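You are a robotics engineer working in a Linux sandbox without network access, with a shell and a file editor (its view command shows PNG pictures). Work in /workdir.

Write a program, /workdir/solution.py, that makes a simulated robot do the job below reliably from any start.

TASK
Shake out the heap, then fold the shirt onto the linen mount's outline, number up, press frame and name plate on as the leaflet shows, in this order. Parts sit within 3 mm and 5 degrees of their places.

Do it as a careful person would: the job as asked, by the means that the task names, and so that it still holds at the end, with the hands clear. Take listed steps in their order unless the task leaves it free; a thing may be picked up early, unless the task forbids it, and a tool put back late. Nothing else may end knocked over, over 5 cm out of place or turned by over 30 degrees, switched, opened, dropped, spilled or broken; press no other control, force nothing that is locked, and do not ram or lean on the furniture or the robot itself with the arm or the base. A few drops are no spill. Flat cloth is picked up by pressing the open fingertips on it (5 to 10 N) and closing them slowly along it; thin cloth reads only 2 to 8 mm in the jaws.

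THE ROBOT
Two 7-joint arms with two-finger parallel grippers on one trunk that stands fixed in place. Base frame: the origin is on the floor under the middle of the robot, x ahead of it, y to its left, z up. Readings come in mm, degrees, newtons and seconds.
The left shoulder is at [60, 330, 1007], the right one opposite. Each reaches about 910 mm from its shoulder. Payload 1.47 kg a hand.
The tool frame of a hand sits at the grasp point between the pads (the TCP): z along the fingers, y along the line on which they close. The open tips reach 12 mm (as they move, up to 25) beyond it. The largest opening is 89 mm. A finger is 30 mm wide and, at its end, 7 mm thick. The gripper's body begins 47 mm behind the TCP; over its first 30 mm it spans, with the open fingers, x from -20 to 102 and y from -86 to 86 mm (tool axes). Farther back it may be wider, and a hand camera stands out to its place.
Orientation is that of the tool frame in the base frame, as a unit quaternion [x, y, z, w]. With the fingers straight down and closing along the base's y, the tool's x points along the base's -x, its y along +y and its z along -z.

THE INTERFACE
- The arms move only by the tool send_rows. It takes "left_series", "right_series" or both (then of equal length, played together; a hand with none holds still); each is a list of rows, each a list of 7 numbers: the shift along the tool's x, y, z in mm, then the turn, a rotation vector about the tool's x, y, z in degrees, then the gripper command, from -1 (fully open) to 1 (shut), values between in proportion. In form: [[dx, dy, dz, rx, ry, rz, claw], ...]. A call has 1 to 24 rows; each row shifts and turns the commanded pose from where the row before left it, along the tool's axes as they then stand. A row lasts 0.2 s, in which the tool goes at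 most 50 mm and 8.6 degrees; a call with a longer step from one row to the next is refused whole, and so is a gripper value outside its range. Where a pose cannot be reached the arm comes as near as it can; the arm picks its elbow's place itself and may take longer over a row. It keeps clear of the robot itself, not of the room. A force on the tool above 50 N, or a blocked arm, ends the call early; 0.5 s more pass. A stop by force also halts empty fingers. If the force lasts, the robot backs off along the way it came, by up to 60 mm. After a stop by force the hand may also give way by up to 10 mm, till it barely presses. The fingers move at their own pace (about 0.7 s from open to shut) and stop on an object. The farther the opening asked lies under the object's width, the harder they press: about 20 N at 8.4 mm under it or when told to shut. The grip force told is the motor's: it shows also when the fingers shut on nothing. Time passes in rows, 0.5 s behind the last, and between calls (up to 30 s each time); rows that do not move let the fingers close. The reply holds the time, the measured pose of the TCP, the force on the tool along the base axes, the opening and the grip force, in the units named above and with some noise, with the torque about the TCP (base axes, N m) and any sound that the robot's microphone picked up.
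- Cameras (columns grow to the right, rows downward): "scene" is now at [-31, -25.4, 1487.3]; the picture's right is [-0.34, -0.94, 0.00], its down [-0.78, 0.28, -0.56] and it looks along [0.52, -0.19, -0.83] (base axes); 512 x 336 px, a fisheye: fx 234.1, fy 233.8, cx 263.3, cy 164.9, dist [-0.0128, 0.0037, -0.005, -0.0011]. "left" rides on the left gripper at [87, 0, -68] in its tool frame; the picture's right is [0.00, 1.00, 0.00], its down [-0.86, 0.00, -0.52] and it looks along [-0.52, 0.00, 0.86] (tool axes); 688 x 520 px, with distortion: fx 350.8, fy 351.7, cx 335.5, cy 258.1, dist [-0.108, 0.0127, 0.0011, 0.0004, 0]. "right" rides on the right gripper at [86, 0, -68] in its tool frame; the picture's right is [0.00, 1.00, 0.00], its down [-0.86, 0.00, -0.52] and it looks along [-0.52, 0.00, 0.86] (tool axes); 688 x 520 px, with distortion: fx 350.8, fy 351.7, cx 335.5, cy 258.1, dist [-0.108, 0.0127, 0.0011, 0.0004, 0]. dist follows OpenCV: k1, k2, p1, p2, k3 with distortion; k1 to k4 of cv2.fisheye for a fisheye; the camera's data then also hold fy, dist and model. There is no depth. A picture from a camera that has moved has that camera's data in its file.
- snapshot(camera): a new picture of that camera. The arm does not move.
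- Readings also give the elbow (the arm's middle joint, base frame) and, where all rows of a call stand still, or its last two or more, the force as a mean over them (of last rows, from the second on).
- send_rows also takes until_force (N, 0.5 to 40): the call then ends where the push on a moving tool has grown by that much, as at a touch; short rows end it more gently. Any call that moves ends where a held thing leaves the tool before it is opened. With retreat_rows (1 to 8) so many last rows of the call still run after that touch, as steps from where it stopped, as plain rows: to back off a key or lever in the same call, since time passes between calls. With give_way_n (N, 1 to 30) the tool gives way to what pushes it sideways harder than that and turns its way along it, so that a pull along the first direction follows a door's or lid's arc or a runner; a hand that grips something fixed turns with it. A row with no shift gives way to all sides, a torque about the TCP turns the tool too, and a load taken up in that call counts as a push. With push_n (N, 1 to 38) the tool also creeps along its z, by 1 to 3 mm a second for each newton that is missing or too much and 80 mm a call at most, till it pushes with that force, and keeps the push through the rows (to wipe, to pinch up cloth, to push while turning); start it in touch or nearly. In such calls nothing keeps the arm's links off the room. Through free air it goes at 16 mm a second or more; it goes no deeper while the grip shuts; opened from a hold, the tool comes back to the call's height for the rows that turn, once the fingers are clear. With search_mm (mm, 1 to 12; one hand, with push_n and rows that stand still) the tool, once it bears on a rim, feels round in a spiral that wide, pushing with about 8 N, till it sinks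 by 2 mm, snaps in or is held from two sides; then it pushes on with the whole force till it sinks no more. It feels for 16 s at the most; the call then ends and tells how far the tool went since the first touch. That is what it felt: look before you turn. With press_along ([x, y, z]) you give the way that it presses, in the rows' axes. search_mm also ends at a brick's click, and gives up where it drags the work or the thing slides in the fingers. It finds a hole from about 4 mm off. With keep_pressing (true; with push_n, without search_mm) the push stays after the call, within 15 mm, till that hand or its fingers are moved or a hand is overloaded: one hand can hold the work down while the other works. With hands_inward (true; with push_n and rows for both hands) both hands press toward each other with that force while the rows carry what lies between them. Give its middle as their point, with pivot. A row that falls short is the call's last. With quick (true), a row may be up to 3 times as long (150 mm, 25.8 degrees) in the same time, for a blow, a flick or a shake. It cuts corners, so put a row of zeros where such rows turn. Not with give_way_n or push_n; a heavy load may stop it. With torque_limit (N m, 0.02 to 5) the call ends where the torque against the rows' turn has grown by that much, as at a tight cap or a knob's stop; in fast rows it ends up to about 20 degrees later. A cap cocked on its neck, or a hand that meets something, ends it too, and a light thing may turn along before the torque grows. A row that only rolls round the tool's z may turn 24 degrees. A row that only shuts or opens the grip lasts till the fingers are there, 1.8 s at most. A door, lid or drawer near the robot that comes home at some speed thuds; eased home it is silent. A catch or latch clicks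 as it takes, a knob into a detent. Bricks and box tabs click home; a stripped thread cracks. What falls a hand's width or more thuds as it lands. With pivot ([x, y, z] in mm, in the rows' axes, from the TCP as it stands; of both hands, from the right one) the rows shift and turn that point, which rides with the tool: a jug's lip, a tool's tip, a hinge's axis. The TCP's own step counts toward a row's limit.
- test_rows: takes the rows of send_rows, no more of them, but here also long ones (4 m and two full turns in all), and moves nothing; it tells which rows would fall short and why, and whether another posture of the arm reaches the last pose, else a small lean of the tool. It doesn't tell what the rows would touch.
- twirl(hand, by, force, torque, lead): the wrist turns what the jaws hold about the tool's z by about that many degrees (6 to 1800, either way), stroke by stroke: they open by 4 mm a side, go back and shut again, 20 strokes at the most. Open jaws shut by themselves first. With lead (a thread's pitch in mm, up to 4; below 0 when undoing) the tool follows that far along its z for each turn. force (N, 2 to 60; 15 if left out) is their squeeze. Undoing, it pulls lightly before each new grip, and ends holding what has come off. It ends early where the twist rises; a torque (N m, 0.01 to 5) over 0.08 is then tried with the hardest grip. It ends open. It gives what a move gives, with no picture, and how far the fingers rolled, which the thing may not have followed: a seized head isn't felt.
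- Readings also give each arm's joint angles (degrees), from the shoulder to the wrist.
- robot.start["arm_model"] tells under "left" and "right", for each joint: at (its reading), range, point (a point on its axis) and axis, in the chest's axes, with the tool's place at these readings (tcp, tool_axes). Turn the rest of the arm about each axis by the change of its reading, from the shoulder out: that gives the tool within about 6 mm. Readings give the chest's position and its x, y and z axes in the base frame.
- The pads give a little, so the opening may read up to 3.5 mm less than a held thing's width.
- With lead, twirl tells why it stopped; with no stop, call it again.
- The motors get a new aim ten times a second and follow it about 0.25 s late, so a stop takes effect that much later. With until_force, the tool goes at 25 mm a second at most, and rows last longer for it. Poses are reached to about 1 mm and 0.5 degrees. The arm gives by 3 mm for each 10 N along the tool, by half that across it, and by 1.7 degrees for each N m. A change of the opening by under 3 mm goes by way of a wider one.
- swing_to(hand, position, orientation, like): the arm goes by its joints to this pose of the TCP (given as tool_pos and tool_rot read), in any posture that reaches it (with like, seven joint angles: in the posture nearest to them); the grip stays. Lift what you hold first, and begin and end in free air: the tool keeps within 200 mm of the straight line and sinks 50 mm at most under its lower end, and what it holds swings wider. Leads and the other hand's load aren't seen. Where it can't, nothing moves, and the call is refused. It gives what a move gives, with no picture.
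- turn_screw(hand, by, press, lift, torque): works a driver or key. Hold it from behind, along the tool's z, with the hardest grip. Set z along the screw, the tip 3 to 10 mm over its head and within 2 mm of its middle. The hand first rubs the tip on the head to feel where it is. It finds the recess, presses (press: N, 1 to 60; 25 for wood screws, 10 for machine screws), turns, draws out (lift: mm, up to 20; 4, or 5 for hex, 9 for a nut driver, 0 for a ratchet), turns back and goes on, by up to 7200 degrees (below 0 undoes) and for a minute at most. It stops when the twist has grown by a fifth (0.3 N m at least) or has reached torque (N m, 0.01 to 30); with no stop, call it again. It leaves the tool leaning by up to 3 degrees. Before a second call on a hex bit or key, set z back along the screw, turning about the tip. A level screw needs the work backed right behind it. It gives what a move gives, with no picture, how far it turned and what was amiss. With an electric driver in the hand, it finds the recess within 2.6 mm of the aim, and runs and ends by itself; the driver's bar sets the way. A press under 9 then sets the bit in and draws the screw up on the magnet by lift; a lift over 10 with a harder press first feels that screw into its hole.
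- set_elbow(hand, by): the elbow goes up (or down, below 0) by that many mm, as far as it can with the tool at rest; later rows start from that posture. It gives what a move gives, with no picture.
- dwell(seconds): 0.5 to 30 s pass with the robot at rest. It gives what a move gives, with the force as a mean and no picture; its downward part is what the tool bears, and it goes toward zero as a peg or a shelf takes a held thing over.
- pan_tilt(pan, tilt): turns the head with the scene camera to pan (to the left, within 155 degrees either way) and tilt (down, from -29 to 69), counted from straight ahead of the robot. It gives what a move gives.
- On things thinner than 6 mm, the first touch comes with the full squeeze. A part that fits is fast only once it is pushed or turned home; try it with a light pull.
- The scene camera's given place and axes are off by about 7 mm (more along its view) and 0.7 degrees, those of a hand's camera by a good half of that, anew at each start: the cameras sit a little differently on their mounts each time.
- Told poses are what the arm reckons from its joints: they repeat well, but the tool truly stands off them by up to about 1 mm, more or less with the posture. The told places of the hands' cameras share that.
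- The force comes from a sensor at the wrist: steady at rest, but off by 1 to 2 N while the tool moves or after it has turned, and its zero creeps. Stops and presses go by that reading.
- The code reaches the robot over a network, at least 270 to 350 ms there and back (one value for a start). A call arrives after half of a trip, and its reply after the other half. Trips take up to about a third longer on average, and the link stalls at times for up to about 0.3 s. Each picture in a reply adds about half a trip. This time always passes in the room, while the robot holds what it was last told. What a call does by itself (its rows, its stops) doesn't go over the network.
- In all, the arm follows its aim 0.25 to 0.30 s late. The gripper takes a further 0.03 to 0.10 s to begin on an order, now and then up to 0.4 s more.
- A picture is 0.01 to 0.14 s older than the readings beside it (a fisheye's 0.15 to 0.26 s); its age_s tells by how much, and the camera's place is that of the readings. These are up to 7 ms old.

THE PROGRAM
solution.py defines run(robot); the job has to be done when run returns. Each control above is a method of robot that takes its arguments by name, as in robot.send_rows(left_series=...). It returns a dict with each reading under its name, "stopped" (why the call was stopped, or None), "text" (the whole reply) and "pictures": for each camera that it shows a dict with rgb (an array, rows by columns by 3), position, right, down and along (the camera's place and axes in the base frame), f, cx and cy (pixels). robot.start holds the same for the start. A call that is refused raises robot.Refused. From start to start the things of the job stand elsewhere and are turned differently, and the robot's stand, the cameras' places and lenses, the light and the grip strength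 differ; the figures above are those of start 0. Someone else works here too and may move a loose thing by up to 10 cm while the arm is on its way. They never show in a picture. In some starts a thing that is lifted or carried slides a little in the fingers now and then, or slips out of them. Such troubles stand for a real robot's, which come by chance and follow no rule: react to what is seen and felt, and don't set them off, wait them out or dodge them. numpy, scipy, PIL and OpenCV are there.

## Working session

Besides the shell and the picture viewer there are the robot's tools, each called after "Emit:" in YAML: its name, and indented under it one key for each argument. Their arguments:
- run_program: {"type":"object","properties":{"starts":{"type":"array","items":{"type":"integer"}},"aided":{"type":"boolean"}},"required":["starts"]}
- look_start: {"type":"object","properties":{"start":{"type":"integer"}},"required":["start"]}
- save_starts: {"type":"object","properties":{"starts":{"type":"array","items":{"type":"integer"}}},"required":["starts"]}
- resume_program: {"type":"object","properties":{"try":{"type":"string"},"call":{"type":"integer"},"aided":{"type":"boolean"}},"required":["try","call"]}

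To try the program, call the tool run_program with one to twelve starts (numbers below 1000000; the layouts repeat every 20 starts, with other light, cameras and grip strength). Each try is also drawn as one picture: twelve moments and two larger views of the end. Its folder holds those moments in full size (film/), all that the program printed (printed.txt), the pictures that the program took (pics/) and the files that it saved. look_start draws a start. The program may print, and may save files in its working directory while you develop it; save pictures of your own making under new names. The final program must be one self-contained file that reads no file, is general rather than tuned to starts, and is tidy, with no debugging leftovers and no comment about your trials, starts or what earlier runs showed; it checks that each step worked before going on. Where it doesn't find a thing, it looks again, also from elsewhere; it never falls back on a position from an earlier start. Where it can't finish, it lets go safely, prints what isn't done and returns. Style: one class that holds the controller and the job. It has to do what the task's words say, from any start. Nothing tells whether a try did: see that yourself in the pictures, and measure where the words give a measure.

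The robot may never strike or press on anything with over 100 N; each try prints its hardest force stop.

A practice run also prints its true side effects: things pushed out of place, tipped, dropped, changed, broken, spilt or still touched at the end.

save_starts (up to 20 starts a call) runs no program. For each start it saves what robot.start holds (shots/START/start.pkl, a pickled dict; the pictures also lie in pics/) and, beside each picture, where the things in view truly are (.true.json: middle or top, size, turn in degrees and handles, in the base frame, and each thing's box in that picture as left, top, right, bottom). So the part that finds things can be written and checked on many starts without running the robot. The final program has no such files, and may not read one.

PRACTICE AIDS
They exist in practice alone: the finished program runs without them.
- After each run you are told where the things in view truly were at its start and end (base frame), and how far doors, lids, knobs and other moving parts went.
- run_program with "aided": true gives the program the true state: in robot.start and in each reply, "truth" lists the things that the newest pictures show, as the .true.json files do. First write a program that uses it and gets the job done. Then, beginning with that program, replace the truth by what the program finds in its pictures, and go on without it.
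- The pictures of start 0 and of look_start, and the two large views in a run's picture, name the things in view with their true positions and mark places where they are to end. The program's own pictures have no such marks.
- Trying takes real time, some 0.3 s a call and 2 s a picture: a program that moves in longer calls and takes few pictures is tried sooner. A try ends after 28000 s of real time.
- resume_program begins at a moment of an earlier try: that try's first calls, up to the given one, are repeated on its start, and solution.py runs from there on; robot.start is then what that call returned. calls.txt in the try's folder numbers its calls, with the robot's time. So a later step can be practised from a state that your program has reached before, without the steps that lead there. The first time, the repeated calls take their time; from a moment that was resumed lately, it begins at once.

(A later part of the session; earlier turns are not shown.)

```bash
cd /workdir; wc -l src/*.py dev/*.py; cat src/a_geometry.py
```

```text
   254 src/a_geometry.py
   107 src/b_cloth.py
    58 src/b_plate.py
   239 src/c_control.py
   374 src/d_shirt.py
   283 src/e_frame.py
   120 dev/base.py
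    29 dev/cam.py
    25 dev/e1.py
    38 dev/e2.py
    82 dev/e3.py
    84 dev/e4.py
    43 dev/e5.py
    70 dev/e6.py
    61 dev/e7.py
    20 dev/grid.py
    83 dev/hooks.py
    33 dev/kin.py
    13 dev/lg.py
   133 dev/mock.py
    12 dev/pick.py
    25 dev/sheet.py
    23 dev/stages.py
     3 dev/sub.py
    15 dev/t1.py
     5 dev/t2.py
    53 dev/t3.py
    21 dev/t4.py
    97 dev/t5.py
    22 dev/tv.py
  2425 total
"""Shakes out a shirt, folds it onto a linen mount, then presses on the frame and its name plate.

Lengths are in mm and angles in degrees, in the robot's base frame.
"""
from collections import namedtuple
from contextlib import suppress

import cv2
import numpy as np
from scipy import ndimage
from scipy.optimize import least_squares
from scipy.spatial.transform import Rotation

HANDS = ("left", "right")
SIDE = {"left": 1, "right": -1}
OTHER = {"left": "right", "right": "left"}
X, Y, Z = np.eye(3)

# The robot
SHOULDER = {hand: np.array([60.0, 330.0 * SIDE[hand], 1007.0]) for hand in HANDS}
WRIST = 250.0                               # from the TCP back to the wrist
EASY_REACH = (255.0, 690.0)                 # shoulder to wrist, neither cramped nor stretched
TIP = 24.5                                  # the fingertips beyond the TCP, up to half open
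FINGER = 30.0                               # its width
CAMERA = np.array([87.0, 0.0, -68.0])
BODY = np.array([[x, y * s, -47.0] for x, y in ((102, 25), (20, 70), (-20, 70)) for s in (1, -1)])

# The things: sizes as (along x, along y), heights above the table
TABLE = 740.0
DESK = ((170.0, -900.0), (766.0, 640.0))    # the part of the table in front of the leaflet
PAD_TOP = 18.0
LINEN_TOP = 27.0
BOARD_TOP = 11.0                            # what the frame and the plate lie on at first
SEAT_TOP = 20.0                             # what the frame stands on once it is home
FRAME_HEIGHT = 72.0
GLASS = 11.0                                # its depth under the rim
RAIL = 18.0
PLATE_HEIGHT = 12.0                         # with its pins
PINS = 6.0
PIN_SPAN = 44.0
HEM = 305.0
LENGTH = 435.0
SLEEVE = 240.0                              # from the shirt's middle to a sleeve's tip
FOLDED = (220.0, 180.0)

Pose = namedtuple("Pose", "place heading lean roll gap")
Cloth = namedtuple("Cloth", "edge points print")
Shape = namedtuple("Shape", "name size colour band contrast")


class Mishap(Exception):
    """A step went wrong and has to be begun again."""


# ---- Geometry

def turn(degrees):
    """The rotation about the vertical."""
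    return Rotation.from_euler("z", degrees, degrees=True).as_matrix()


def fingers_down(heading, lean=0.0, roll=0.0):
    """Tool axes with the camera's side toward heading; lean moves the wrist to that side, roll to the left of it."""
    return Rotation.from_euler("ZYX", np.stack([heading, lean, -roll], -1), degrees=True).as_matrix() * [1, -1, -1]


def axes_of(pose):
    return fingers_down(pose.heading, pose.lean, pose.roll)


def between(first, second, part):
    return Pose(*(a + (b - a) * part for a, b in zip(first, second)))


def moved(pose, by, **changes):
    return pose._replace(place=pose.place + by, **changes)


def at(xy, z):
    """Points of the table's plane, raised to z."""
    xy = np.asarray(xy, float)[..., :2]
    return np.concatenate([xy, np.broadcast_to(z, xy.shape[:-1])[..., None]], -1)


def unit(v):
    return np.asarray(v, float) / max(np.linalg.norm(v), 1e-9)


def heading_of(v):
    return np.degrees(np.arctan2(v[..., 1], v[..., 0]))


def toward(heading):
    return np.array([np.cos(np.radians(heading)), np.sin(np.radians(heading))])


def wrapped(degrees, period=360.0):
    return (degrees + period / 2) % period - period / 2


def placed(pose, points):
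    """Points of a thing's own plane on the table, for its pose (x, y, yaw)."""
    return np.asarray(points, float) @ turn(pose[2])[:2, :2].T + pose[:2]


def local(pose, points):
    """The inverse of placed."""
    return (np.asarray(points, float) - pose[:2]) @ turn(pose[2])[:2, :2]


def beyond(pose, size, points):
    """How far points lie outside a rectangle; below 0 within it."""
    return (np.abs(local(pose, points)) - np.array(size) / 2).max(-1)


def grid(low, high, step):
    """Points of a box as an array [along x, along y, ..., coordinate]."""
    return np.stack(np.meshgrid(*(np.arange(a, b, step) for a, b in zip(low, high)), indexing="ij"), -1)


# ---- Pictures

def corrected(view, offset):
    """A picture whose camera is shifted and turned, in its own axes, by offset."""
    axes = view["told_axes"]
    return dict(view, place=view["told_place"] + offset[:3] @ axes,
                axes=Rotation.from_rotvec(offset[3:], degrees=True).as_matrix() @ axes)


def project(view, points):
    """The pixels of points in space."""
    c = (np.asarray(points, float) - view["place"]) @ view["axes"].T
    x, y = np.moveaxis(c[..., :2] / np.maximum(c[..., 2:], 1.0), -1, 0)
    r2, d = x * x + y * y, view["dist"]
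    if view["model"] == "fisheye":
        r = np.sqrt(r2) + 1e-9
        t = np.arctan(r)
        k = t * np.polyval([d[3], d[2], d[1], d[0], 1], t * t) / r
        u, v = x * k, y * k
    else:
        k = np.where(r2 < 4, np.polyval([d[4], d[1], d[0], 1], r2), 10.0)
        u = x * k + 2 * d[2] * x * y + d[3] * (r2 + 2 * x * x)
        v = y * k + 2 * d[3] * x * y + d[2] * (r2 + 2 * y * y)
    return np.stack([u * view["f"] + view["cx"], v * view["fy"] + view["cy"]], -1)


def sample(view, points):
    """The colours that a picture shows at points in space; NaN where it does not see them."""
    pixels = np.clip(project(view, points), -1e4, 1e4).astype(np.float32)
    return cv2.remap(view["rgb"], pixels.reshape(len(points), -1, 2), None, cv2.INTER_LINEAR,
                     borderValue=(np.nan,) * 3).reshape(points.shape)


def redness(rgb):
    return np.log((rgb[..., 0] + 8) / (rgb[..., 1] + 8))


def blueness(rgb):
    return np.log((rgb[..., 2] + 8) / (rgb[..., 1] + 8))


MOUNT = Shape("mount", (253.0, 213.0), lambda rgb: np.where(blueness(rgb) > 0.05, np.nan, -redness(rgb)), 16.0, 0.035)
PAD = Shape("mount's pad", (312.0, 272.0), lambda rgb: np.where(blueness(rgb) > 0.05, np.nan, redness(rgb)), 10.0, 0.08)
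FRAME = Shape("frame", (291.0, 251.0), lambda rgb: redness(rgb) + blueness(rgb), 16.0, 0.05)
PLATE = Shape("name plate", (16.0, 66.0), lambda rgb: -redness(rgb) - blueness(rgb), 6.0, 0.1)


def find_band(view, shape, z, near, radius):
    """Pose and contrast of the rectangle near that place whose border shows most of the shape's colour."""
    step, half = shape.band / 4, np.array(shape.size) / 2
    reach = np.ceil((np.hypot(*half) + 2 * shape.band) / step) * step
    points = grid(np.subtract(near[:2], radius + reach), np.add(near[:2], radius + reach), step)
    image = shape.colour(sample(view, at(points, z)))
    seen = np.isfinite(image).astype(np.float32)
    image = np.nan_to_num(np.clip(image, -1.2, 1.2)).astype(np.float32)
    offsets = grid((-reach, -reach), (reach + step / 2,) * 2, step)
    allowed = np.abs(points - near[:2]).max(-1) <= radius

    def mean(region):
        total, share = (cv2.filter2D(layer, -1, region.astype(np.float32) / region.sum()) for layer in (image, seen))
        return np.where(share > 0.3, total / np.maximum(share, 0.3), np.nan)

    best = (None, -np.inf)
    for yaw in range(-30, 31, 3):
        q = local(np.array([0, 0, yaw]), offsets)
        depth, across = (np.abs(q) - half).max(-1), (np.abs(q) - half).argmax(-1)
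        sides = [(across == axis) & (q[..., axis] * sign > 0) & (np.abs(depth) < shape.band)
                 for axis in (0, 1) for sign in (-1, 1)]
        steps = np.nan_to_num([mean(side & (depth <= 0)) - mean(side & (depth > 0)) for side in sides])
        score = np.where(allowed, (np.minimum(steps, 6 * shape.contrast).mean(0) + steps.min(0)) / 2, -1)
        where = np.unravel_index(score.argmax(), score.shape)
        if score[where] > best[1]:
            best = (np.array([*points[where], yaw], float), float(score[where]))
    return best


def edge_marks(view, shape, z, pose, reach):
    """Finds a rectangle's sides near their expected places, four marks on each.

    A mark is a ray in the camera's axes, with the axis and sign of its side.
    """
    marks, across = [], np.arange(-reach - 4, reach + 4.1, 0.25)
    for axis in (0, 1):
        along = np.linspace(-0.4, 0.4, 96) * shape.size[1 - axis]
        for sign in (-1, 1):
            q = np.zeros((len(along), len(across), 2))
            q[..., axis], q[..., 1 - axis] = sign * (shape.size[axis] / 2 + across), along[:, None]
            profiles = shape.colour(sample(view, at(placed(pose, q), z)).reshape(4, 24, -1, 3).mean(1))
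            for profile, middle in zip(profiles, q.reshape(4, 24, -1, 2).mean(1)):
                if np.isfinite(profile).all():
                    k = 16 + ndimage.gaussian_filter1d(profile, 4, order=1)[16:-16].argmin()
                    marks.append([*view["axes"] @ (at(placed(pose, middle[k]), z) - view["place"]), axis, sign])
    return np.array(marks).reshape(-1, 5)


def mark_errors(view, marks, shape, z, pose):
    """How far each mark lies outside its side of the rectangle."""
    rays = marks[:, :3] @ view["axes"]
    hits = view["place"][:2] + rays[:, :2] * ((z - view["place"][2]) / rays[:, 2:])
    axis = marks[:, 3].astype(int)
    return local(pose, hits)[np.arange(len(marks)), axis] * marks[:, 4] - np.array(shape.size)[axis] / 2


def robust_fit(errors, start, spread):
    """The values with the least errors, outliers aside; spread is how far each is expected from its start."""
    values, weights = start, 1.0
    for scale in (3.0, 1.0, 0.6, 0.6):
        values = least_squares(lambda v: np.concatenate([weights * errors(v) / 0.4, (v - start) / spread]), values).x
        weights = 1 / (1 + (errors(values) / scale) ** 2)
    return values


def find_rectangle(view, shape, z, near, radius):
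    """The pose of a rectangle with its top at about z, its marks, and that top's seeming height; or None."""
    pose, contrast = find_band(view, shape, z, near, radius)
    if contrast < shape.contrast:
        return None
    values = np.array([*pose, z])
    for reach in (shape.band / 2, shape.band / 4):
        marks = edge_marks(view, shape, values[3], values[:3], reach)
        if len(marks) < 10:
            return None
        values = robust_fit(lambda v: mark_errors(view, marks, shape, v[3], v[:3]), values, np.array([20, 20, 10, 8]))
    agree = np.abs(mark_errors(view, marks, shape, values[3], values[:3])) < 1.5
    return (values[:3], marks, values[3]) if agree.sum() >= 9 else None


def fit_camera(sights, shape, z, pose):
    """A rectangle's pose and the camera's offset, from pairs of a view and its marks."""
    def errors(v):
        return np.concatenate([mark_errors(corrected(view, v[4:]), marks, shape, z, v[:3]) - v[3] for view, marks in sights])

    values = robust_fit(errors, np.array([*pose, *np.zeros(7)]), np.array([50, 50, 10, 0.5, 3, 3, 4, 0.3, 0.3, 0.3]))
    return values[:3], values[4:], np.mean(np.abs(errors(values)) < 1.0)
```

```bash
cd /workdir; cat src/b_cloth.py src/b_plate.py
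```

```text
# ---- The outline of cloth

def disc(radius):
    return cv2.getStructuringElement(cv2.MORPH_ELLIPSE, (2 * radius + 1, 2 * radius + 1))


def cloth_masks(colours, cell):
    """The largest blue patch with its print filled in, and that print; cell is a pixel's size."""
    colours = cv2.GaussianBlur(colours, (0, 0), 0.8)
    blue = cv2.morphologyEx((blueness(colours) > 0.12).astype(np.uint8), cv2.MORPH_OPEN, disc(1))
    labels, count = ndimage.label(cv2.morphologyEx(blue, cv2.MORPH_CLOSE, disc(round(9 / cell))))
    if count == 0:
        return labels > 0, labels > 0
    cloth = ndimage.binary_fill_holes(labels == 1 + np.bincount(labels.ravel())[1:].argmax())
    inner = cv2.erode(cloth.astype(np.uint8), disc(round(6 / cell))) > 0
    red = colours[..., 0]
    return cloth, inner & (red > 1.9 * np.nanmedian(red[cloth])) & (blueness(colours) < 0.15)


def border(mask, points):
    """The edge of a patch as points 2 mm apart, running anticlockwise."""
    cells = max(cv2.findContours(mask.astype(np.uint8), cv2.RETR_EXTERNAL, cv2.CHAIN_APPROX_NONE)[0], key=len)[:, 0]
    line = ndimage.gaussian_filter1d(points[cells[:, 1], cells[:, 0]], 1.0, axis=0, mode="wrap")
    if cv2.contourArea(line.astype(np.float32), oriented=True) < 0:
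        line = line[::-1]
    line = np.vstack([line, line[:1]])
    run = np.concatenate([[0], np.cumsum(np.linalg.norm(np.diff(line, axis=0), axis=1))])
    return np.stack([np.interp(np.arange(0, run[-1], 2.0), run, c) for c in line.T], -1)


def bends(edge, arm):
    """How far the edge turns at each point, between chords of that length, and the way into the cloth there."""
    before, after = (np.roll(edge, k * round(arm / 2), 0) - edge for k in (1, -1))
    bend = wrapped(heading_of(after) - heading_of(-before))
    return bend, toward(heading_of(-before) + bend / 2 + 90).T


def corners(edge, arm=36, least=45):
    """Indices of the edge's outward corners."""
    bend = bends(edge, arm)[0]
    return np.flatnonzero((bend > least) & (bend == ndimage.maximum_filter1d(bend, 25, mode="wrap")))


def tip(edge, distance):
    """Index of the point that is both far out, by the given distances, and sharp."""
    return int((distance + 0.3 * np.minimum(bends(edge, 30)[0], 110)).argmax())


def straightness(edge, start, count):
    """How far a stretch of the edge strays from its chord, and the chord."""
    piece = edge[(start + np.arange(count + 1)) % len(edge)]
    chord = piece[-1] - piece[0]
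    return np.abs((piece - piece[0]) @ unit([-chord[1], chord[0]])).max(), chord


def find_hem(edge):
    """Indices of the hem's two corners, the cloth lying left of the way from the first to the second, or None."""
    best, found = np.inf, None
    for first in corners(edge):
        for second in corners(edge):
            stray, chord = straightness(edge, first, (second - first) % len(edge))
            short = HEM - np.linalg.norm(chord)
            if stray > 18 or not -25 < short < 45:
                continue
            sides = [straightness(edge, first - 70, 70), straightness(edge, second, 70)]
            bend = [wrapped(k * (heading_of(side) - heading_of(chord))) for k, (_, side) in zip((-1, 1), sides)]
            faults = sorted(2 * side_stray + abs(b - 90) for (side_stray, _), b in zip(sides, bend))
            fault = stray + abs(short) / 2 + faults[0] + faults[1] / 4
            if faults[0] < 35 and 60 < min(bend) and max(bend) < 150 and fault < best:
                best, found = fault, (first, second)
    return found


def fit_body(edge, pose, width, length):
    """Refines the pose of a straight-sided end of the cloth; its x runs from the end's middle along the cloth.

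    Also tells the width, and how far the end and the sides stray from straight lines.
    """
    def errors(values, end, sides):
        q = local(values[:3], edge)
        return np.concatenate([0.5 * q[end, 0], np.abs(q[sides, 1]) - values[3] / 2])

    values = np.array([*pose, width])
    for slack in (40, 25):
        q = local(values[:3], edge)
        end = (np.abs(q[:, 0]) < slack) & (np.abs(q[:, 1]) < values[3] / 2 - 25)
        sides = (q[:, 0] > 30) & (q[:, 0] < length) & (np.abs(q[:, 1]) > values[3] / 4)
        if end.sum() < 20 or sides.sum() < 40:
            return values[:3], 0.0, np.inf
        values = least_squares(errors, values, args=(end, sides), loss="soft_l1", f_scale=3).x
    return values[:3], values[3], np.percentile(np.abs(errors(values, end, sides)), 90)


def extent(cloth, pose):
    """How far the cloth runs along a pose's x, and the middle of that end."""
    q = local(pose, cloth.edge)
    length = q[:, 0].max()
    end = q[q[:, 0] > length - 25, 1]
    return length, (end.min() + end.max()) / 2


def side_edge(cloth, pose, side, places):
    """How far the cloth stands out from its axis at these places along it; side 1 is on the robot's left."""
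    q = local(pose, cloth.edge) * (1, side * np.sign(toward(pose[2])[0]))
    return np.array([q[np.abs(q[:, 0] - x) < 10, 1].max(initial=0.0) for x in places])


# ---- The name plate and its holes

def brass_patches(colours, scale):
    """Labels the patches that are yellower, or by glare brighter, than what is around; scale is pixels a millimetre."""
    colours = cv2.GaussianBlur(np.nan_to_num(colours), (0, 0), 0.5 * scale)
    around = cv2.medianBlur(colours.astype(np.uint8), 50 * scale + 1).astype(np.float32)
    glare = np.maximum(np.log((colours[..., 0] + 8) / (around[..., 0] + 8)), 0) * (blueness(colours) < -0.03)
    brass = PLATE.colour(colours) - np.maximum(PLATE.colour(around), 0.12) + glare > 0.22
    return ndimage.label(cv2.morphologyEx(brass.astype(np.uint8), cv2.MORPH_CLOSE, disc(scale)))[0]


def find_brass(view, z, near, radius):
    """The pose of the name plate near that place, however it lies, or None."""
    points = grid(np.subtract(near[:2], radius + 45), np.add(near[:2], radius + 45), 0.5)
    colours = sample(view, at(points, z))
    labels, found, yellowest = brass_patches(colours, 2), None, 0.25
    for label in np.flatnonzero(np.bincount(labels.ravel())[1:] > 1000) + 1:
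        patch, yellow = points[labels == label], np.nanpercentile(-blueness(colours[labels == label]), 95)
        pose = np.array([0, 0, wrapped(heading_of(np.linalg.eigh(np.cov(patch.T))[1][:, 0]), 180)])
        low, high = np.percentile(local(pose, patch), (2, 98), axis=0)
        if high[0] - low[0] < 22 and 52 < high[1] - low[1] < 74 and yellow > yellowest:
            found, yellowest = np.array([*placed(pose, (low + high) / 2), pose[2]]), yellow
    return found


def plate_roll(view, z, pose):
    """How far the name plate has rolled toward its x: 0 on its pins, 38 aslant, 90 on an edge, 180 on its face."""
    q = grid((-30, -40), (30, 40), 0.25)
    colours, across, along = sample(view, at(placed(pose, q), z)), q[:, 0, 0], np.abs(q[0, :, 1])
    labels = brass_patches(colours, 4)
    brass = labels == 1 + np.bincount(labels[np.abs(across) < 8].ravel(), minlength=2)[1:].argmax()
    body = across[brass[:, along < 17].mean(1) > 0.5]
    if len(body) == 0:
        raise Mishap("the name plate is not clearly seen")
    across = across - body.mean()
    if np.ptp(body) < 11:
        return -90 * np.sign(across @ brass[:, np.abs(along - PIN_SPAN / 2) < 2].sum(1))
    shade = np.log(np.nan_to_num(colours[..., 0]) + 8)
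    letters = (shade - ndimage.median_filter(shade, (1, 21)))[:, along < 17].std(1) * (np.abs(across) < 6.5)
    if letters.max() < 0.07:
        return 180
    line = across[letters > 0.45 * letters.max()] - 0.35
    off_middle, shrunk = (line.min() + line.max()) / 2, 4.5 - np.ptp(line)
    return 38 * np.sign(off_middle) if abs(off_middle) + shrunk > 1.7 else 0


def find_holes(view, z, seat):
    """The pose of the two holes in the frame's rail, near seat, or None."""
    q = grid((-14, -38), (14, 38), 0.25)
    shade = np.log(np.nan_to_num(sample(view, at(placed(seat, q), z)), nan=255).sum(-1) + 10)
    dark = cv2.GaussianBlur(shade, (0, 0), 16) - cv2.GaussianBlur(shade, (0, 0), 5)
    near = [np.where(np.abs(q - (0, sign * PIN_SPAN / 2)).max(-1) < 6, dark, 0) for sign in (1, -1)]
    first, second = (placed(seat, q.reshape(-1, 2)[scores.argmax()]) for scores in near)
    if min(scores.max() for scores in near) < 0.35 or abs(np.linalg.norm(first - second) - PIN_SPAN) > 2.5:
        return None
    return np.array([*(first + second) / 2, heading_of(first - second) - 90])
```

```bash
cd /workdir; cat src/c_control.py
```

```text
class ShirtFramer:
    """Drives the two arms through the whole job."""

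    def __init__(self, robot):
        self.robot = robot
        self.reading = robot.start
        self.aim, self.sent = {}, {}
        self.queue, self.busy = [], set()
        self.offset = {camera: np.zeros(6) for camera in (*HANDS, "scene")}
        self.grip_turn = {}
        self.clicked, self.home = False, set()
        self.table = TABLE
        self.lane = 0.0
        self.mount = self.frame = self.plate = None
        self.rim = BOARD_TOP + FRAME_HEIGHT
        self.aim.update(self.resting(HANDS))
        self.halt()

    def require(self, fact, complaint):
        if not fact:
            raise Mishap(complaint)

    def found(self, thing, complaint):
        if thing is None:
            raise Mishap(complaint)
        return thing

    # ---- Moving

    def call(self, control, **arguments):
        try:
            self.reading = getattr(self.robot, control)(**arguments)
        except self.robot.Refused as refusal:
            raise Mishap(str(refusal)) from refusal
        self.clicked |= "snap" in self.reading["text"]

    def measured(self, hand):
        return np.array(self.reading[hand + "_tool_pos"]), Rotation.from_quat(self.reading[hand + "_tool_rot"]).as_matrix()

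    def holds(self, hand, least=1.2):
        return self.aim[hand].gap == 0 and self.reading[hand + "_finger_gap"] > least

    def plan(self, goals, speed=45.0, rows=1):
        """Queues a straight move of the hands in goals; speed is in mm a row."""
        for hand, goal in goals.items():
            now = self.aim[hand]
            swivel = np.linalg.norm(np.subtract(goal[1:4], now[1:4]))
            rows = max(rows, np.linalg.norm(goal.place - now.place) / speed, swivel / max(7.0, speed / 6))
        rows = int(np.ceil(rows - 1e-6)) if goals else 0
        for k in range(1, rows + 1):
            self.queue.append(self.aim | {hand: between(self.aim[hand], goal, k / rows) for hand, goal in goals.items()})
        self.aim.update(goals)
        self.busy.update(goals)

    def row(self, hand, pose):
        place, axes = self.sent[hand]
        self.sent[hand] = pose.place, axes_of(pose)
        twist = Rotation.from_matrix(axes.T @ self.sent[hand][1]).as_rotvec(degrees=True)
        return [float(v) for v in (*(pose.place - place) @ axes, *twist, np.clip(1 - pose.gap / 44.5, -1, 1))]

    def play(self, **options):
        """Runs the queued moves, and tells whether a touch that was asked for ended them."""
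        steps, hands = self.queue, sorted(self.busy)
        self.queue, self.busy = [], set()
        for first in range(0, len(steps), 24):
            series = {hand + "_series": [self.row(hand, step[hand]) for step in steps[first:first + 24]] for hand in hands}
            rows = np.array(list(series.values()))
            shift, twist = np.linalg.norm(rows[..., :3], axis=-1), np.linalg.norm(rows[..., 3:6], axis=-1)
            quick = {"quick": True} if shift.max() > 49.9 or twist.max() > 8.55 else {}
            self.call("send_rows", **series, **quick, **options)
            stopped = self.reading["stopped"]
            astray = max(np.linalg.norm(self.measured(hand)[0] - self.sent[hand][0]) for hand in hands)
            at_rest = shift[:, -1].max() < 13 and twist[:, -1].max() < 3
            if stopped or options or at_rest or "short by" in self.reading["text"]:
                self.sent.update({hand: self.measured(hand) for hand in hands})
            if stopped or options or astray > 25:
                for hand in hands:
                    self.take_up_pose(hand)
            if stopped and "as much as was asked" in stopped:
                return True
            if (stopped and "search_mm" not in options) or (astray > 25 and not options):
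                raise Mishap(stopped or "a place was out of reach")
        return False

    def move(self, goals, speed=45.0, rows=1, **options):
        self.plan(goals, speed, rows)
        return self.play(**options)

    def take_up_pose(self, hand):
        """Goes on from where the hand really is."""
        place, axes = self.sent[hand] = self.measured(hand)
        heading, lean, roll = Rotation.from_matrix(axes * [1, -1, -1]).as_euler("ZYX", degrees=True)
        aim = self.aim[hand]
        self.aim[hand] = Pose(place, aim.heading + wrapped(heading - aim.heading), lean, -roll, aim.gap)

    def shifted(self, hands, by=0.0, **changes):
        return {hand: moved(self.aim[hand], by, **changes) for hand in hands}

    def tips(self, hand):
        return self.aim[hand].place + TIP * axes_of(self.aim[hand])[:, 2]

    def ground(self, xy):
        """The height of what stands on the table at these points."""
        height = PAD_TOP * (beyond(self.mount, PAD.size, xy) < 0) + (LINEN_TOP - PAD_TOP) * (beyond(self.mount, MOUNT.size, xy) < 0)
        return self.table + np.where(beyond(self.frame, FRAME.size, xy) < 0, self.rim, height)

    def reach(self, hand, tips, heading=None, tilt=(0.0, 0.0), gap=None, level=False):
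        """The pose with the fingertips at tips, as near the wished angles as the arm's reach and the frame allow.

        tilt is how far the wrist is to lean toward the base's x and y; level keeps both fingertips equally high.
        """
        heading = 90.0 * SIDE[hand] if heading is None else heading
        most_roll = 0 if level else 45
        swivels, leans, rolls = grid((-75, -55, -most_roll), (76, 56, most_roll + 1), 5.0).reshape(-1, 3).T
        axes = fingers_down(heading + swivels, leans, rolls)
        along = axes[..., 2]
        places = tips - TIP * along
        arm = places - WRIST * along - SHOULDER[hand]
        span = np.linalg.norm(arm, axis=-1)
        body = places[:, None] + np.einsum("nij,kj->nki", axes, BODY)
        clash = np.minimum(10 - beyond(self.frame, FRAME.size, body[..., :2]), self.table + self.rim + 10 - body[..., 2])
        off_tilt = np.degrees(np.arccos(np.clip(-along @ unit([*np.tan(np.radians(tilt)), 1]), -1, 1)))
        cost = (off_tilt + np.abs(swivels) + np.abs(span - np.clip(span, *EASY_REACH))
                + 3 * np.maximum(np.abs(heading + swivels - heading_of(arm)) - 145, 0) + 20 * np.maximum(clash.max(1), 0))
        best = cost.argmin()
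        return Pose(places[best], heading + swivels[best], leans[best], rolls[best], self.aim[hand].gap if gap is None else gap)

    def lift_off(self, hands, rise):
        """Queues a move straight up that keeps the hands' angles as far as their reach allows."""
        poses = {}
        for hand in hands:
            along = axes_of(self.aim[hand])[:, 2]
            poses[hand] = self.reach(hand, self.tips(hand) + rise * Z, self.aim[hand].heading,
                                     np.degrees(np.arctan(along[:2] / along[2])))
        self.plan(poses, 55)

    def resting(self, hands):
        """Poses beside the work, out of the cameras' way."""
        return {hand: Pose(np.array([400.0, 400.0 * SIDE[hand] + self.lane / 2, self.table + 380]), 90.0 * SIDE[hand], 0.0, 0.0, 89.0)
                for hand in hands}

    def swing(self, hand, pose):
        """Brings a free arm to a pose by its joints, with the elbow up and so clear of the walls."""
        outward = heading_of(pose.place - WRIST * axes_of(pose)[:, 2] - SHOULDER[hand])
        posture = [-SIDE[hand] * outward, -20, 0, 110, 0, 90, SIDE[hand] * wrapped(pose.heading - outward)]
        self.play()
        place, axes = self.measured(hand)
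        if np.linalg.norm(place - pose.place) > 3 or np.abs(axes - axes_of(pose)).max() > 0.03:
            with suppress(Mishap):
                self.call("swing_to", hand=hand, position=pose.place.tolist(), like=[float(q) for q in posture],
                          orientation=Rotation.from_matrix(axes_of(pose)).as_quat().tolist())
                self.aim[hand] = pose._replace(gap=self.aim[hand].gap)
            self.take_up_pose(hand)
        if np.linalg.norm(self.aim[hand].place - pose.place) > 3 or self.aim[hand].gap != pose.gap:
            self.move({hand: pose}, 90, rows=2)

    def park(self, hands=HANDS):
        """Runs what is queued and takes the hands up and out of the way."""
        low = [hand for hand in hands if self.aim[hand].place[2] < self.table + 170]
        with suppress(Mishap):
            if low:
                self.lift_off(low, self.table + 190 - min(self.aim[hand].place[2] for hand in low))
            self.play()
        for hand, pose in self.resting(hands).items():
            with suppress(Mishap):
                self.swing(hand, pose)

    def halt(self):
        """Forgets the queued moves."""
        self.queue, self.busy = [], set()
        for hand in HANDS:
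            self.take_up_pose(hand)
            self.aim[hand] = self.aim[hand]._replace(gap=0.0 if self.reading[hand + "_finger_force"] > 5 else 45.0)

    # ---- Looking

    def look(self, camera):
        picture = self.robot.snapshot(camera=camera)["pictures"][camera]
        u, _, v = np.linalg.svd(np.array([picture[axis] for axis in ("right", "down", "along")]))
        view = dict(picture, rgb=np.asarray(picture["rgb"], np.float32), told_place=np.array(picture["position"]), told_axes=u @ v)
        return corrected(view, self.offset[camera])

    def look_down(self, hand, xy, height, heading=0.0):
        """A picture from a hand's camera straight above xy, with the other hand at rest."""
        pose = Pose(at(xy, self.table + height) - fingers_down(heading, -18.0) @ CAMERA, heading, -18.0, 0.0, 89.0)
        self.park([OTHER[hand]])
        self.swing(hand, pose)
        return self.look(hand)

    def locate(self, shape, top, places, hand=None):
        """Looks down at these places in turn till a shape shows; gives its pose and the height of its top."""
        for xy in places:
            for _ in range(3):
                xy = np.clip(xy[:2], (330, -620), (500, 450))
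                view = self.look_down(hand or ("left" if xy[1] > -240 else "right"), xy, top + 400)
                found = find_rectangle(view, shape, self.table + top, xy, 140)
                if found is None:
                    break
                if np.linalg.norm(np.clip(found[0][:2], (330, -620), (500, 450)) - xy) < 35:
                    return found[0], found[2] - self.table
                xy = found[0]
        raise Mishap(f"the {shape.name} is not found")

    def calibrate(self, hand, shape, top, places):
        """Finds a shape, and from turned views of it how the hand's camera sits."""
        self.offset[hand] = np.zeros(6)
        pose, z = self.locate(shape, top, places, hand)[0], self.table + top
        outward, sights = heading_of(pose[:2] - SHOULDER[hand][:2]), []
        for swivel, height in ((0, 420), (65, 350), (130, 390)):
            view = self.look_down(hand, pose, top + height, outward + swivel * SIDE[hand])
            found = find_rectangle(view, shape, z, pose, 24)
            if found is None:
                raise Mishap(f"the {shape.name} is not clearly seen")
            sights.append((view, found[1]))
        pose, offset, agreement = fit_camera(sights, shape, z, pose)
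        if agreement < 0.7:
            raise Mishap(f"the views of the {shape.name} do not agree")
        self.offset[hand] = offset
        return pose

    def check_mount(self):
        """Makes sure that the mount is still where it was."""
        with suppress(Mishap):
            pose = self.locate(PAD, PAD_TOP, [self.mount + (0, away, 0) for away in (0, 120, -120)], "left")[0]
            if np.abs(pose - self.mount).max() > 2.5:
                self.mount = pose

    def survey(self):
        """Finds the mount, the frame and the free lane between them, and calibrates the hands' cameras."""
        self.park()
        self.call("pan_tilt", pan=-8, tilt=52)
        self.mount = self.calibrate("left", MOUNT, LINEN_TOP, [(400, y) for y in (250, 100, 400)])
        self.frame = self.calibrate("right", FRAME, self.rim, [(410, self.mount[1] - away) for away in (690, 560, 820)])
        self.plate = np.array([*placed(self.frame, (-FRAME.size[0] / 2 - 28, 0)), self.frame[2]])
        pad = self.mount[1] - PAD.size[1] / 2
        wall = placed(self.frame, np.multiply(FRAME.size, [(0.5, 0.5), (-0.5, 0.5)]))[:, 1].max()
        self.lane = max((pad + wall) / 2, min(wall + 235, pad - 170))
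```

```bash
cd /workdir; cat src/e_frame.py
```

```text
    # ---- The frame

    def set_down(self):
        """Lowers a rigid thing that is still held till it stands, and takes the hands away."""
        self.halt()
        holding = [hand for hand in HANDS if self.holds(hand)]
        with suppress(Mishap):
            if holding:
                self.move(self.shifted(holding, -130 * Z), 6, until_force=5)
        with suppress(Mishap):
            self.open_up(HANDS)
            self.play()
        self.park()

    def open_up(self, hands):
        self.plan(self.shifted(hands, gap=45.0), rows=3)
        self.plan({hand: moved(self.aim[hand], Z * max(self.table + 230 - self.aim[hand].place[2], 0)) for hand in hands}, 35)

    def find_frame(self):
        """Looks for the frame where it was last, then all along its way."""
        way = [(400, self.mount[1] - away) for away in range(0, 900, 175)]
        self.frame, self.rim = self.locate(FRAME, self.rim, [self.frame, *sorted(way, key=lambda xy: abs(xy[1] - self.frame[1]))])

    def on_rails(self, rails, pose, heights, gap=0.0):
        """Poses astride the frame's side rails, at the given places in its plane, for a pose of the frame."""
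        return {hand: Pose(at(placed(pose, spot), heights[hand]), pose[2], 0.0, 0.0, gap) for hand, spot in rails.items()}

    def grip_rails(self, rails):
        """Feels down to the glass with each hand and grips; gives the hands' heights."""
        glass = self.table + self.rim - GLASS + TIP
        over = self.on_rails(rails, self.frame, dict.fromkeys(rails, glass), 45.0)
        self.park()
        for hand, pose in over.items():
            self.swing(hand, moved(pose, 130 * Z))
        self.move({hand: moved(pose, 22 * Z) for hand, pose in over.items()}, 25)
        heights = {}
        for hand, pose in over.items():
            if not self.move({hand: moved(pose, -24 * Z)}, 3, until_force=3):
                raise Mishap("the frame is not where it was seen")
            heights[hand] = self.aim[hand].place[2] + 0.5
            self.move(self.on_rails({hand: rails[hand]}, self.frame, heights, 45.0))
        self.plan(self.shifted(rails, gap=0.0), rows=3)
        self.move(self.shifted(rails), rows=3)
        if not all(self.holds(hand, RAIL - 6) and not self.holds(hand, RAIL + 5) for hand in rails):
            raise Mishap("the fingers missed the frame's rail")
        return heights

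    def draw_frame(self):
        """Slides the frame off its board into the lane, where both hands reach it."""
        rails = {"right": (0.0, (FRAME.size[1] - RAIL) / 2)}
        self.grip_rails(rails)
        way = toward(self.frame[2] + 90) * (self.mount[1] - 360 - self.frame[1]) / toward(self.frame[2] + 90)[1]
        self.plan(self.shifted(rails, 6 * Z), 3)
        self.move(self.shifted(rails, at(way, 0.0)), 15)
        self.frame, self.rim = self.frame + (*way, 0.0), FRAME_HEIGHT
        self.move(self.shifted(rails, -25 * Z), 3, until_force=5)
        self.open_up(rails)

    def seat_frame(self, rails, home):
        """Lowers the held frame over the linen, feels for the fit and presses it home; home are the hands' heights then."""
        def lacking():
            return max(self.aim[hand].place[2] - home[hand] for hand in HANDS)

        self.clicked = False
        self.move(self.on_rails(rails, self.mount, {hand: home[hand] + 20 for hand in HANDS}), 12)
        self.frame, self.rim = self.mount.copy(), SEAT_TOP + FRAME_HEIGHT
        self.move(self.on_rails(rails, self.mount, {hand: home[hand] - 2 for hand in HANDS}), 2, until_force=6)
        if lacking() > 13:
            raise Mishap("the frame stands on something")
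        spiral = ((0, 0), (1, 0), (1, 1), (0, 1), (-1, 1), (-1, 0), (-1, -1), (0, -1), (1, -1), (2, -0.5), (2, 0.5), (0, 0.5), (-2, 0.5), (-2, -0.5))
        for step in spiral:
            if self.clicked or lacking() < 4.5:
                break
            heights = {hand: self.aim[hand].place[2] for hand in HANDS}
            self.move(self.on_rails(rails, self.mount + (*np.multiply(step, 2.6), 0), heights), rows=3, push_n=4)
        for force in (12, 22):
            if self.clicked or lacking() > 6:
                break
            self.move(self.shifted(HANDS), rows=5, push_n=force)
        if not self.clicked and lacking() > 1:
            raise Mishap("the frame does not click home")
        self.home.add("frame")

    def carry_frame(self):
        """Lifts the frame with both hands, carries it over the mount and presses it on."""
        rails = {hand: SIDE[hand] * np.array([-60.0, (FRAME.size[1] - RAIL) / 2]) for hand in HANDS}
        heights = self.grip_rails(rails)
        home = dict.fromkeys(HANDS, self.table + SEAT_TOP + FRAME_HEIGHT - GLASS + TIP + 0.5)
        clear = {hand: home[hand] + LINEN_TOP - SEAT_TOP + 55 for hand in HANDS}
        self.plan(self.on_rails(rails, self.frame, {hand: heights[hand] + 8 for hand in HANDS}), 4)
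        self.plan(self.on_rails(rails, self.frame + 0.15 * (self.mount - self.frame), clear), 18)
        self.move(self.on_rails(rails, self.mount, clear), 25)
        if not all(self.holds(hand, RAIL - 6) for hand in HANDS):
            raise Mishap("the frame slipped")
        self.seat_frame(rails, home)
        self.open_up(HANDS)

    def fit_frame(self):
        """Brings the frame within reach of both hands, and onto the mount."""
        self.find_frame()
        if self.frame[1] < self.mount[1] - 420:
            self.draw_frame()
            self.find_frame()
        if self.frame[1] < self.mount[1] - 270:
            self.check_mount()
        if "frame" not in self.home:
            self.carry_frame()
            self.find_frame()
        if np.linalg.norm(self.frame[:2] - self.mount[:2]) > 20:
            self.home.discard("frame")
            raise Mishap("the frame does not sit on the mount")

    # ---- The name plate

    def find_plate(self):
        """Looks for the plate where it was last, then all along its way; sets its pose and gives what it lies on."""
        way = [(x, self.mount[1] - away) for x in (280, 500) for away in range(0, 900, 170)]
        for xy in [self.plate[:2], *sorted(way, key=lambda xy: np.linalg.norm(xy - self.plate[:2]))]:
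            hand = "left" if xy[1] > 0 else "right"
            floor = max(self.ground(np.array(xy)) - self.table, BOARD_TOP)
            view = self.look_down(hand, xy, floor + 300, heading_of(np.subtract(xy, SHOULDER[hand][:2])) + 130 * SIDE[hand])
            pose = find_brass(view, self.table + floor + PLATE_HEIGHT, xy, 110)
            if pose is not None:
                self.plate = pose
                on_glass = beyond(self.frame, FRAME.size, pose[:2]) < -RAIL
                return max(self.ground(pose[:2]) - GLASS * on_glass, self.table + BOARD_TOP)
        raise Mishap("the name plate is not found")

    def astride(self, hand, plate, height, gap=0.0):
        """A leaning pose with the fingers' lower corners at that height beside a plate; the camera looks straight down."""
        return Pose(at(plate, height + 28.7), plate[2] - 90.0 * SIDE[hand], -30.0, 0.0, gap)

    def examine_plate(self):
        """Looks at the loose plate from close by; gives the hand that did, what the plate lies on and its roll."""
        floor = self.find_plate()
        pose = self.astride("right", self.plate, floor)
        hand = "right" if np.linalg.norm(pose.place - WRIST * axes_of(pose)[:, 2] - SHOULDER["right"]) > EASY_REACH[0] else "left"
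        self.park()
        self.swing(hand, self.astride(hand, self.plate, floor + 160, 60.0))
        self.plan({hand: self.astride(hand, self.plate, floor + 60, 60.0)})
        self.move(self.shifted([hand]), rows=2)
        view = self.look(hand)
        self.plate = self.found(find_brass(view, floor + PLATE_HEIGHT - 2, self.plate, 20), "the name plate is not under the fingers")
        return hand, floor, plate_roll(view, floor + PLATE_HEIGHT - 2, self.plate)

    def feel_down(self, hand, depth):
        if not self.move(self.shifted([hand], -depth * Z), 3, until_force=2.5):
            raise Mishap("nothing is felt under the hand")

    def roll_plate(self, floor, roll):
        """Takes a toppled plate by its ends and sets it down on the free table, rolled on toward the robot."""
        hand = "left" if self.plate[1] > 150 else "right"
        ahead, by = {180: (0.0, 90), 90: (13.0, 90), 38: (5.0, 38)}.get(roll, (5.0, 90))
        grip = Pose(at(placed(self.plate, (ahead + 0.5, 0)), floor + 45), self.plate[2], 25.0, 0.0, 76.0)
        self.park()
        self.swing(hand, moved(grip, 130 * Z))
        self.move({hand: grip}, 20)
        self.feel_down(hand, 45)
        self.plan(self.shifted([hand], 3 * Z), rows=2)
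        self.plan(self.shifted([hand], gap=0.0), rows=3)
        self.move(self.shifted([hand]), rows=2)
        self.require(self.holds(hand, PLATE.size[1] - 6), "the fingers missed the name plate")
        place = np.array([540.0, self.mount[1] - 300, self.table + 62])
        self.plan(self.shifted([hand], 28 * Z), 10)
        self.plan({hand: self.aim[hand]._replace(place=at(place, self.aim[hand].place[2]), heading=0.0)}, 30)
        self.plate = at(place, 0.0)
        self.move({hand: Pose(place, 0.0, 25.0 - by, 0.0, 0.0)}, 20)
        self.feel_down(hand, 50)
        self.plan(self.shifted([hand], gap=68.0), rows=2)
        self.plan(self.shifted([hand], gap=80.0), rows=3)
        self.plan(self.shifted([hand], 40 * Z), 10)
        self.park()

    def pick_plate(self, hand, floor):
        """Feels down to what the plate stands on, then grips it just above its pins and their slightly wider holder."""
        self.move({hand: self.astride(hand, self.plate, floor + 20, 36.0)}, 12)
        self.feel_down(hand, 38)
        for rise in (PINS, 1.2, 1.2):
            self.plan(self.shifted([hand], gap=30.0), rows=2)
            self.plan(self.shifted([hand], rise * Z), rows=2)
            self.plan(self.shifted([hand], gap=0.0), rows=3)
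            self.move(self.shifted([hand]), rows=3)
            if not self.holds(hand, PLATE.size[0] + 1):
                break
        self.require(self.holds(hand, 8) and not self.holds(hand, PLATE.size[0] + 1), "the fingers missed the name plate")

    def aim_plate(self, hand, seat):
        """Sees the held plate and its holes in one picture, and gives the place that brings them together."""
        rim = self.table + self.rim
        beside = np.array([*placed(seat, (40, 45 * SIDE[hand])), seat[2]])
        self.plan({hand: self.astride(hand, beside, rim + 16)}, 25)
        self.move(self.shifted([hand]), rows=3)
        view = self.look(hand)
        held = self.found(find_rectangle(view, PLATE, rim + 16 + PLATE_HEIGHT - PINS, beside, 20), "the name plate is not seen in the fingers")
        holes = self.found(find_holes(view, rim, seat), "the frame's holes are not seen")
        return np.array([*holes[:2], seat[2]]) + beside - held[0]

    def seat_plate(self, hand, seat):
        """Feels the held plate's pins into their holes in the near rail."""
        rim = self.table + self.rim
        for _ in range(3):
            target = self.aim_plate(hand, seat)
            self.plan({hand: self.astride(hand, target, rim + 16)}, 15)
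            self.plan({hand: self.astride(hand, target, rim + PINS + 4)}, 5)
            self.move(self.shifted([hand]), rows=2)
            self.move(self.shifted([hand], -14 * Z), 1.5, until_force=2)
            if self.aim[hand].place[2] > self.astride(hand, seat, rim + PINS / 2).place[2]:
                self.move(self.shifted([hand]), rows=3, push_n=self.search_push, search_mm=4, press_along=(-axes_of(self.aim[hand])[2]).tolist())
            if self.clicked or self.aim[hand].place[2] < self.astride(hand, seat, rim + PINS / 2).place[2]:
                return
            self.plan(self.shifted([hand], 10 * Z), 5)
        self.move({hand: self.astride(hand, seat + (60, 0, 0), rim + 18)}, 15)
        raise Mishap("the name plate's pins do not find their holes")

    def carry_plate(self, hand, floor, seat):
        rim = self.table + self.rim
        self.move(self.shifted([hand], 12 * Z), 3)
        if self.plate[1] < seat[1] - 270:
            self.plan({hand: self.astride(hand, self.plate + (90 * (self.plate[0] < 330), 60, 0), floor + 18)}, 30)
            self.move({hand: self.astride(hand, seat + (90, -230, 0), floor + 18)}, 30)
            self.plate = seat + (70, -170, 0)
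            self.plan({hand: self.astride(hand, seat + (50, -200, 0), rim + 16)}, 30)
        else:
            self.plan({hand: self.astride(hand, self.plate, rim + 16)}, 15)
        self.move({hand: self.astride(hand, seat + (40, 45 * SIDE[hand], 0), rim + 16)}, 30)
        self.plate = seat

    def stand_plate(self):
        """Makes sure that the plate stands on its pins; gives the hand that is above it, and what it stands on."""
        for _ in range(7):
            hand, floor, roll = self.examine_plate()
            if roll == 0:
                return hand, floor
            self.roll_plate(floor, roll)
        raise Mishap("the name plate does not stand on its pins")

    def fit_plate(self):
        """Carries the name plate to the frame's near rail and presses it on."""
        self.rim = SEAT_TOP + FRAME_HEIGHT
        seat = np.array([*placed(self.frame, ((RAIL - FRAME.size[0] - 1) / 2, 0)), self.frame[2]])
        hand, floor = self.stand_plate()
        self.clicked = False
        self.pick_plate(hand, floor)
        self.carry_plate(hand, floor, seat)
        self.seat_plate(hand, seat)
        self.press_plate(hand, seat)

    def press_plate(self, hand, seat):
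        rim = self.table + self.rim
        self.plan(self.shifted([hand], gap=30.0), rows=3)
        self.plan(self.shifted([hand], 16 * Z), 8)
        self.move(self.shifted([hand], gap=0.0), rows=4)
        for force in (15, 28):
            if not self.clicked:
                self.move(self.shifted([hand], -18 * Z), 2, until_force=force)
                self.move(self.shifted([hand], 8 * Z))
        self.open_up([hand])
        self.park()

    # ---- The job

    def persist(self, step, recover, tries):
        """Tries a step till it works; gives the last mishap if it never does."""
        for _ in range(tries):
            try:
                return step()
            except Mishap as mishap:
                last = mishap
                recover()
        return last

    def run(self):
        steps = [("finding the mount and the frame", self.survey, self.halt, 4),
                 ("folding the shirt onto the mount", self.mount_shirt, self.put_cloth_down, 8),
                 ("pressing the frame on", self.fit_frame, self.set_down, 8),
                 ("pressing the name plate on", self.fit_plate, self.set_down, 8)]
        for k, (_, step, recover, tries) in enumerate(steps):
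            mishap = self.persist(step, recover, tries)
            if mishap:
                print(f"Not done: {'; '.join(left[0] for left in steps[k:])} ({mishap}).")
                return
        print("The shirt is framed and the name plate is on.")
```

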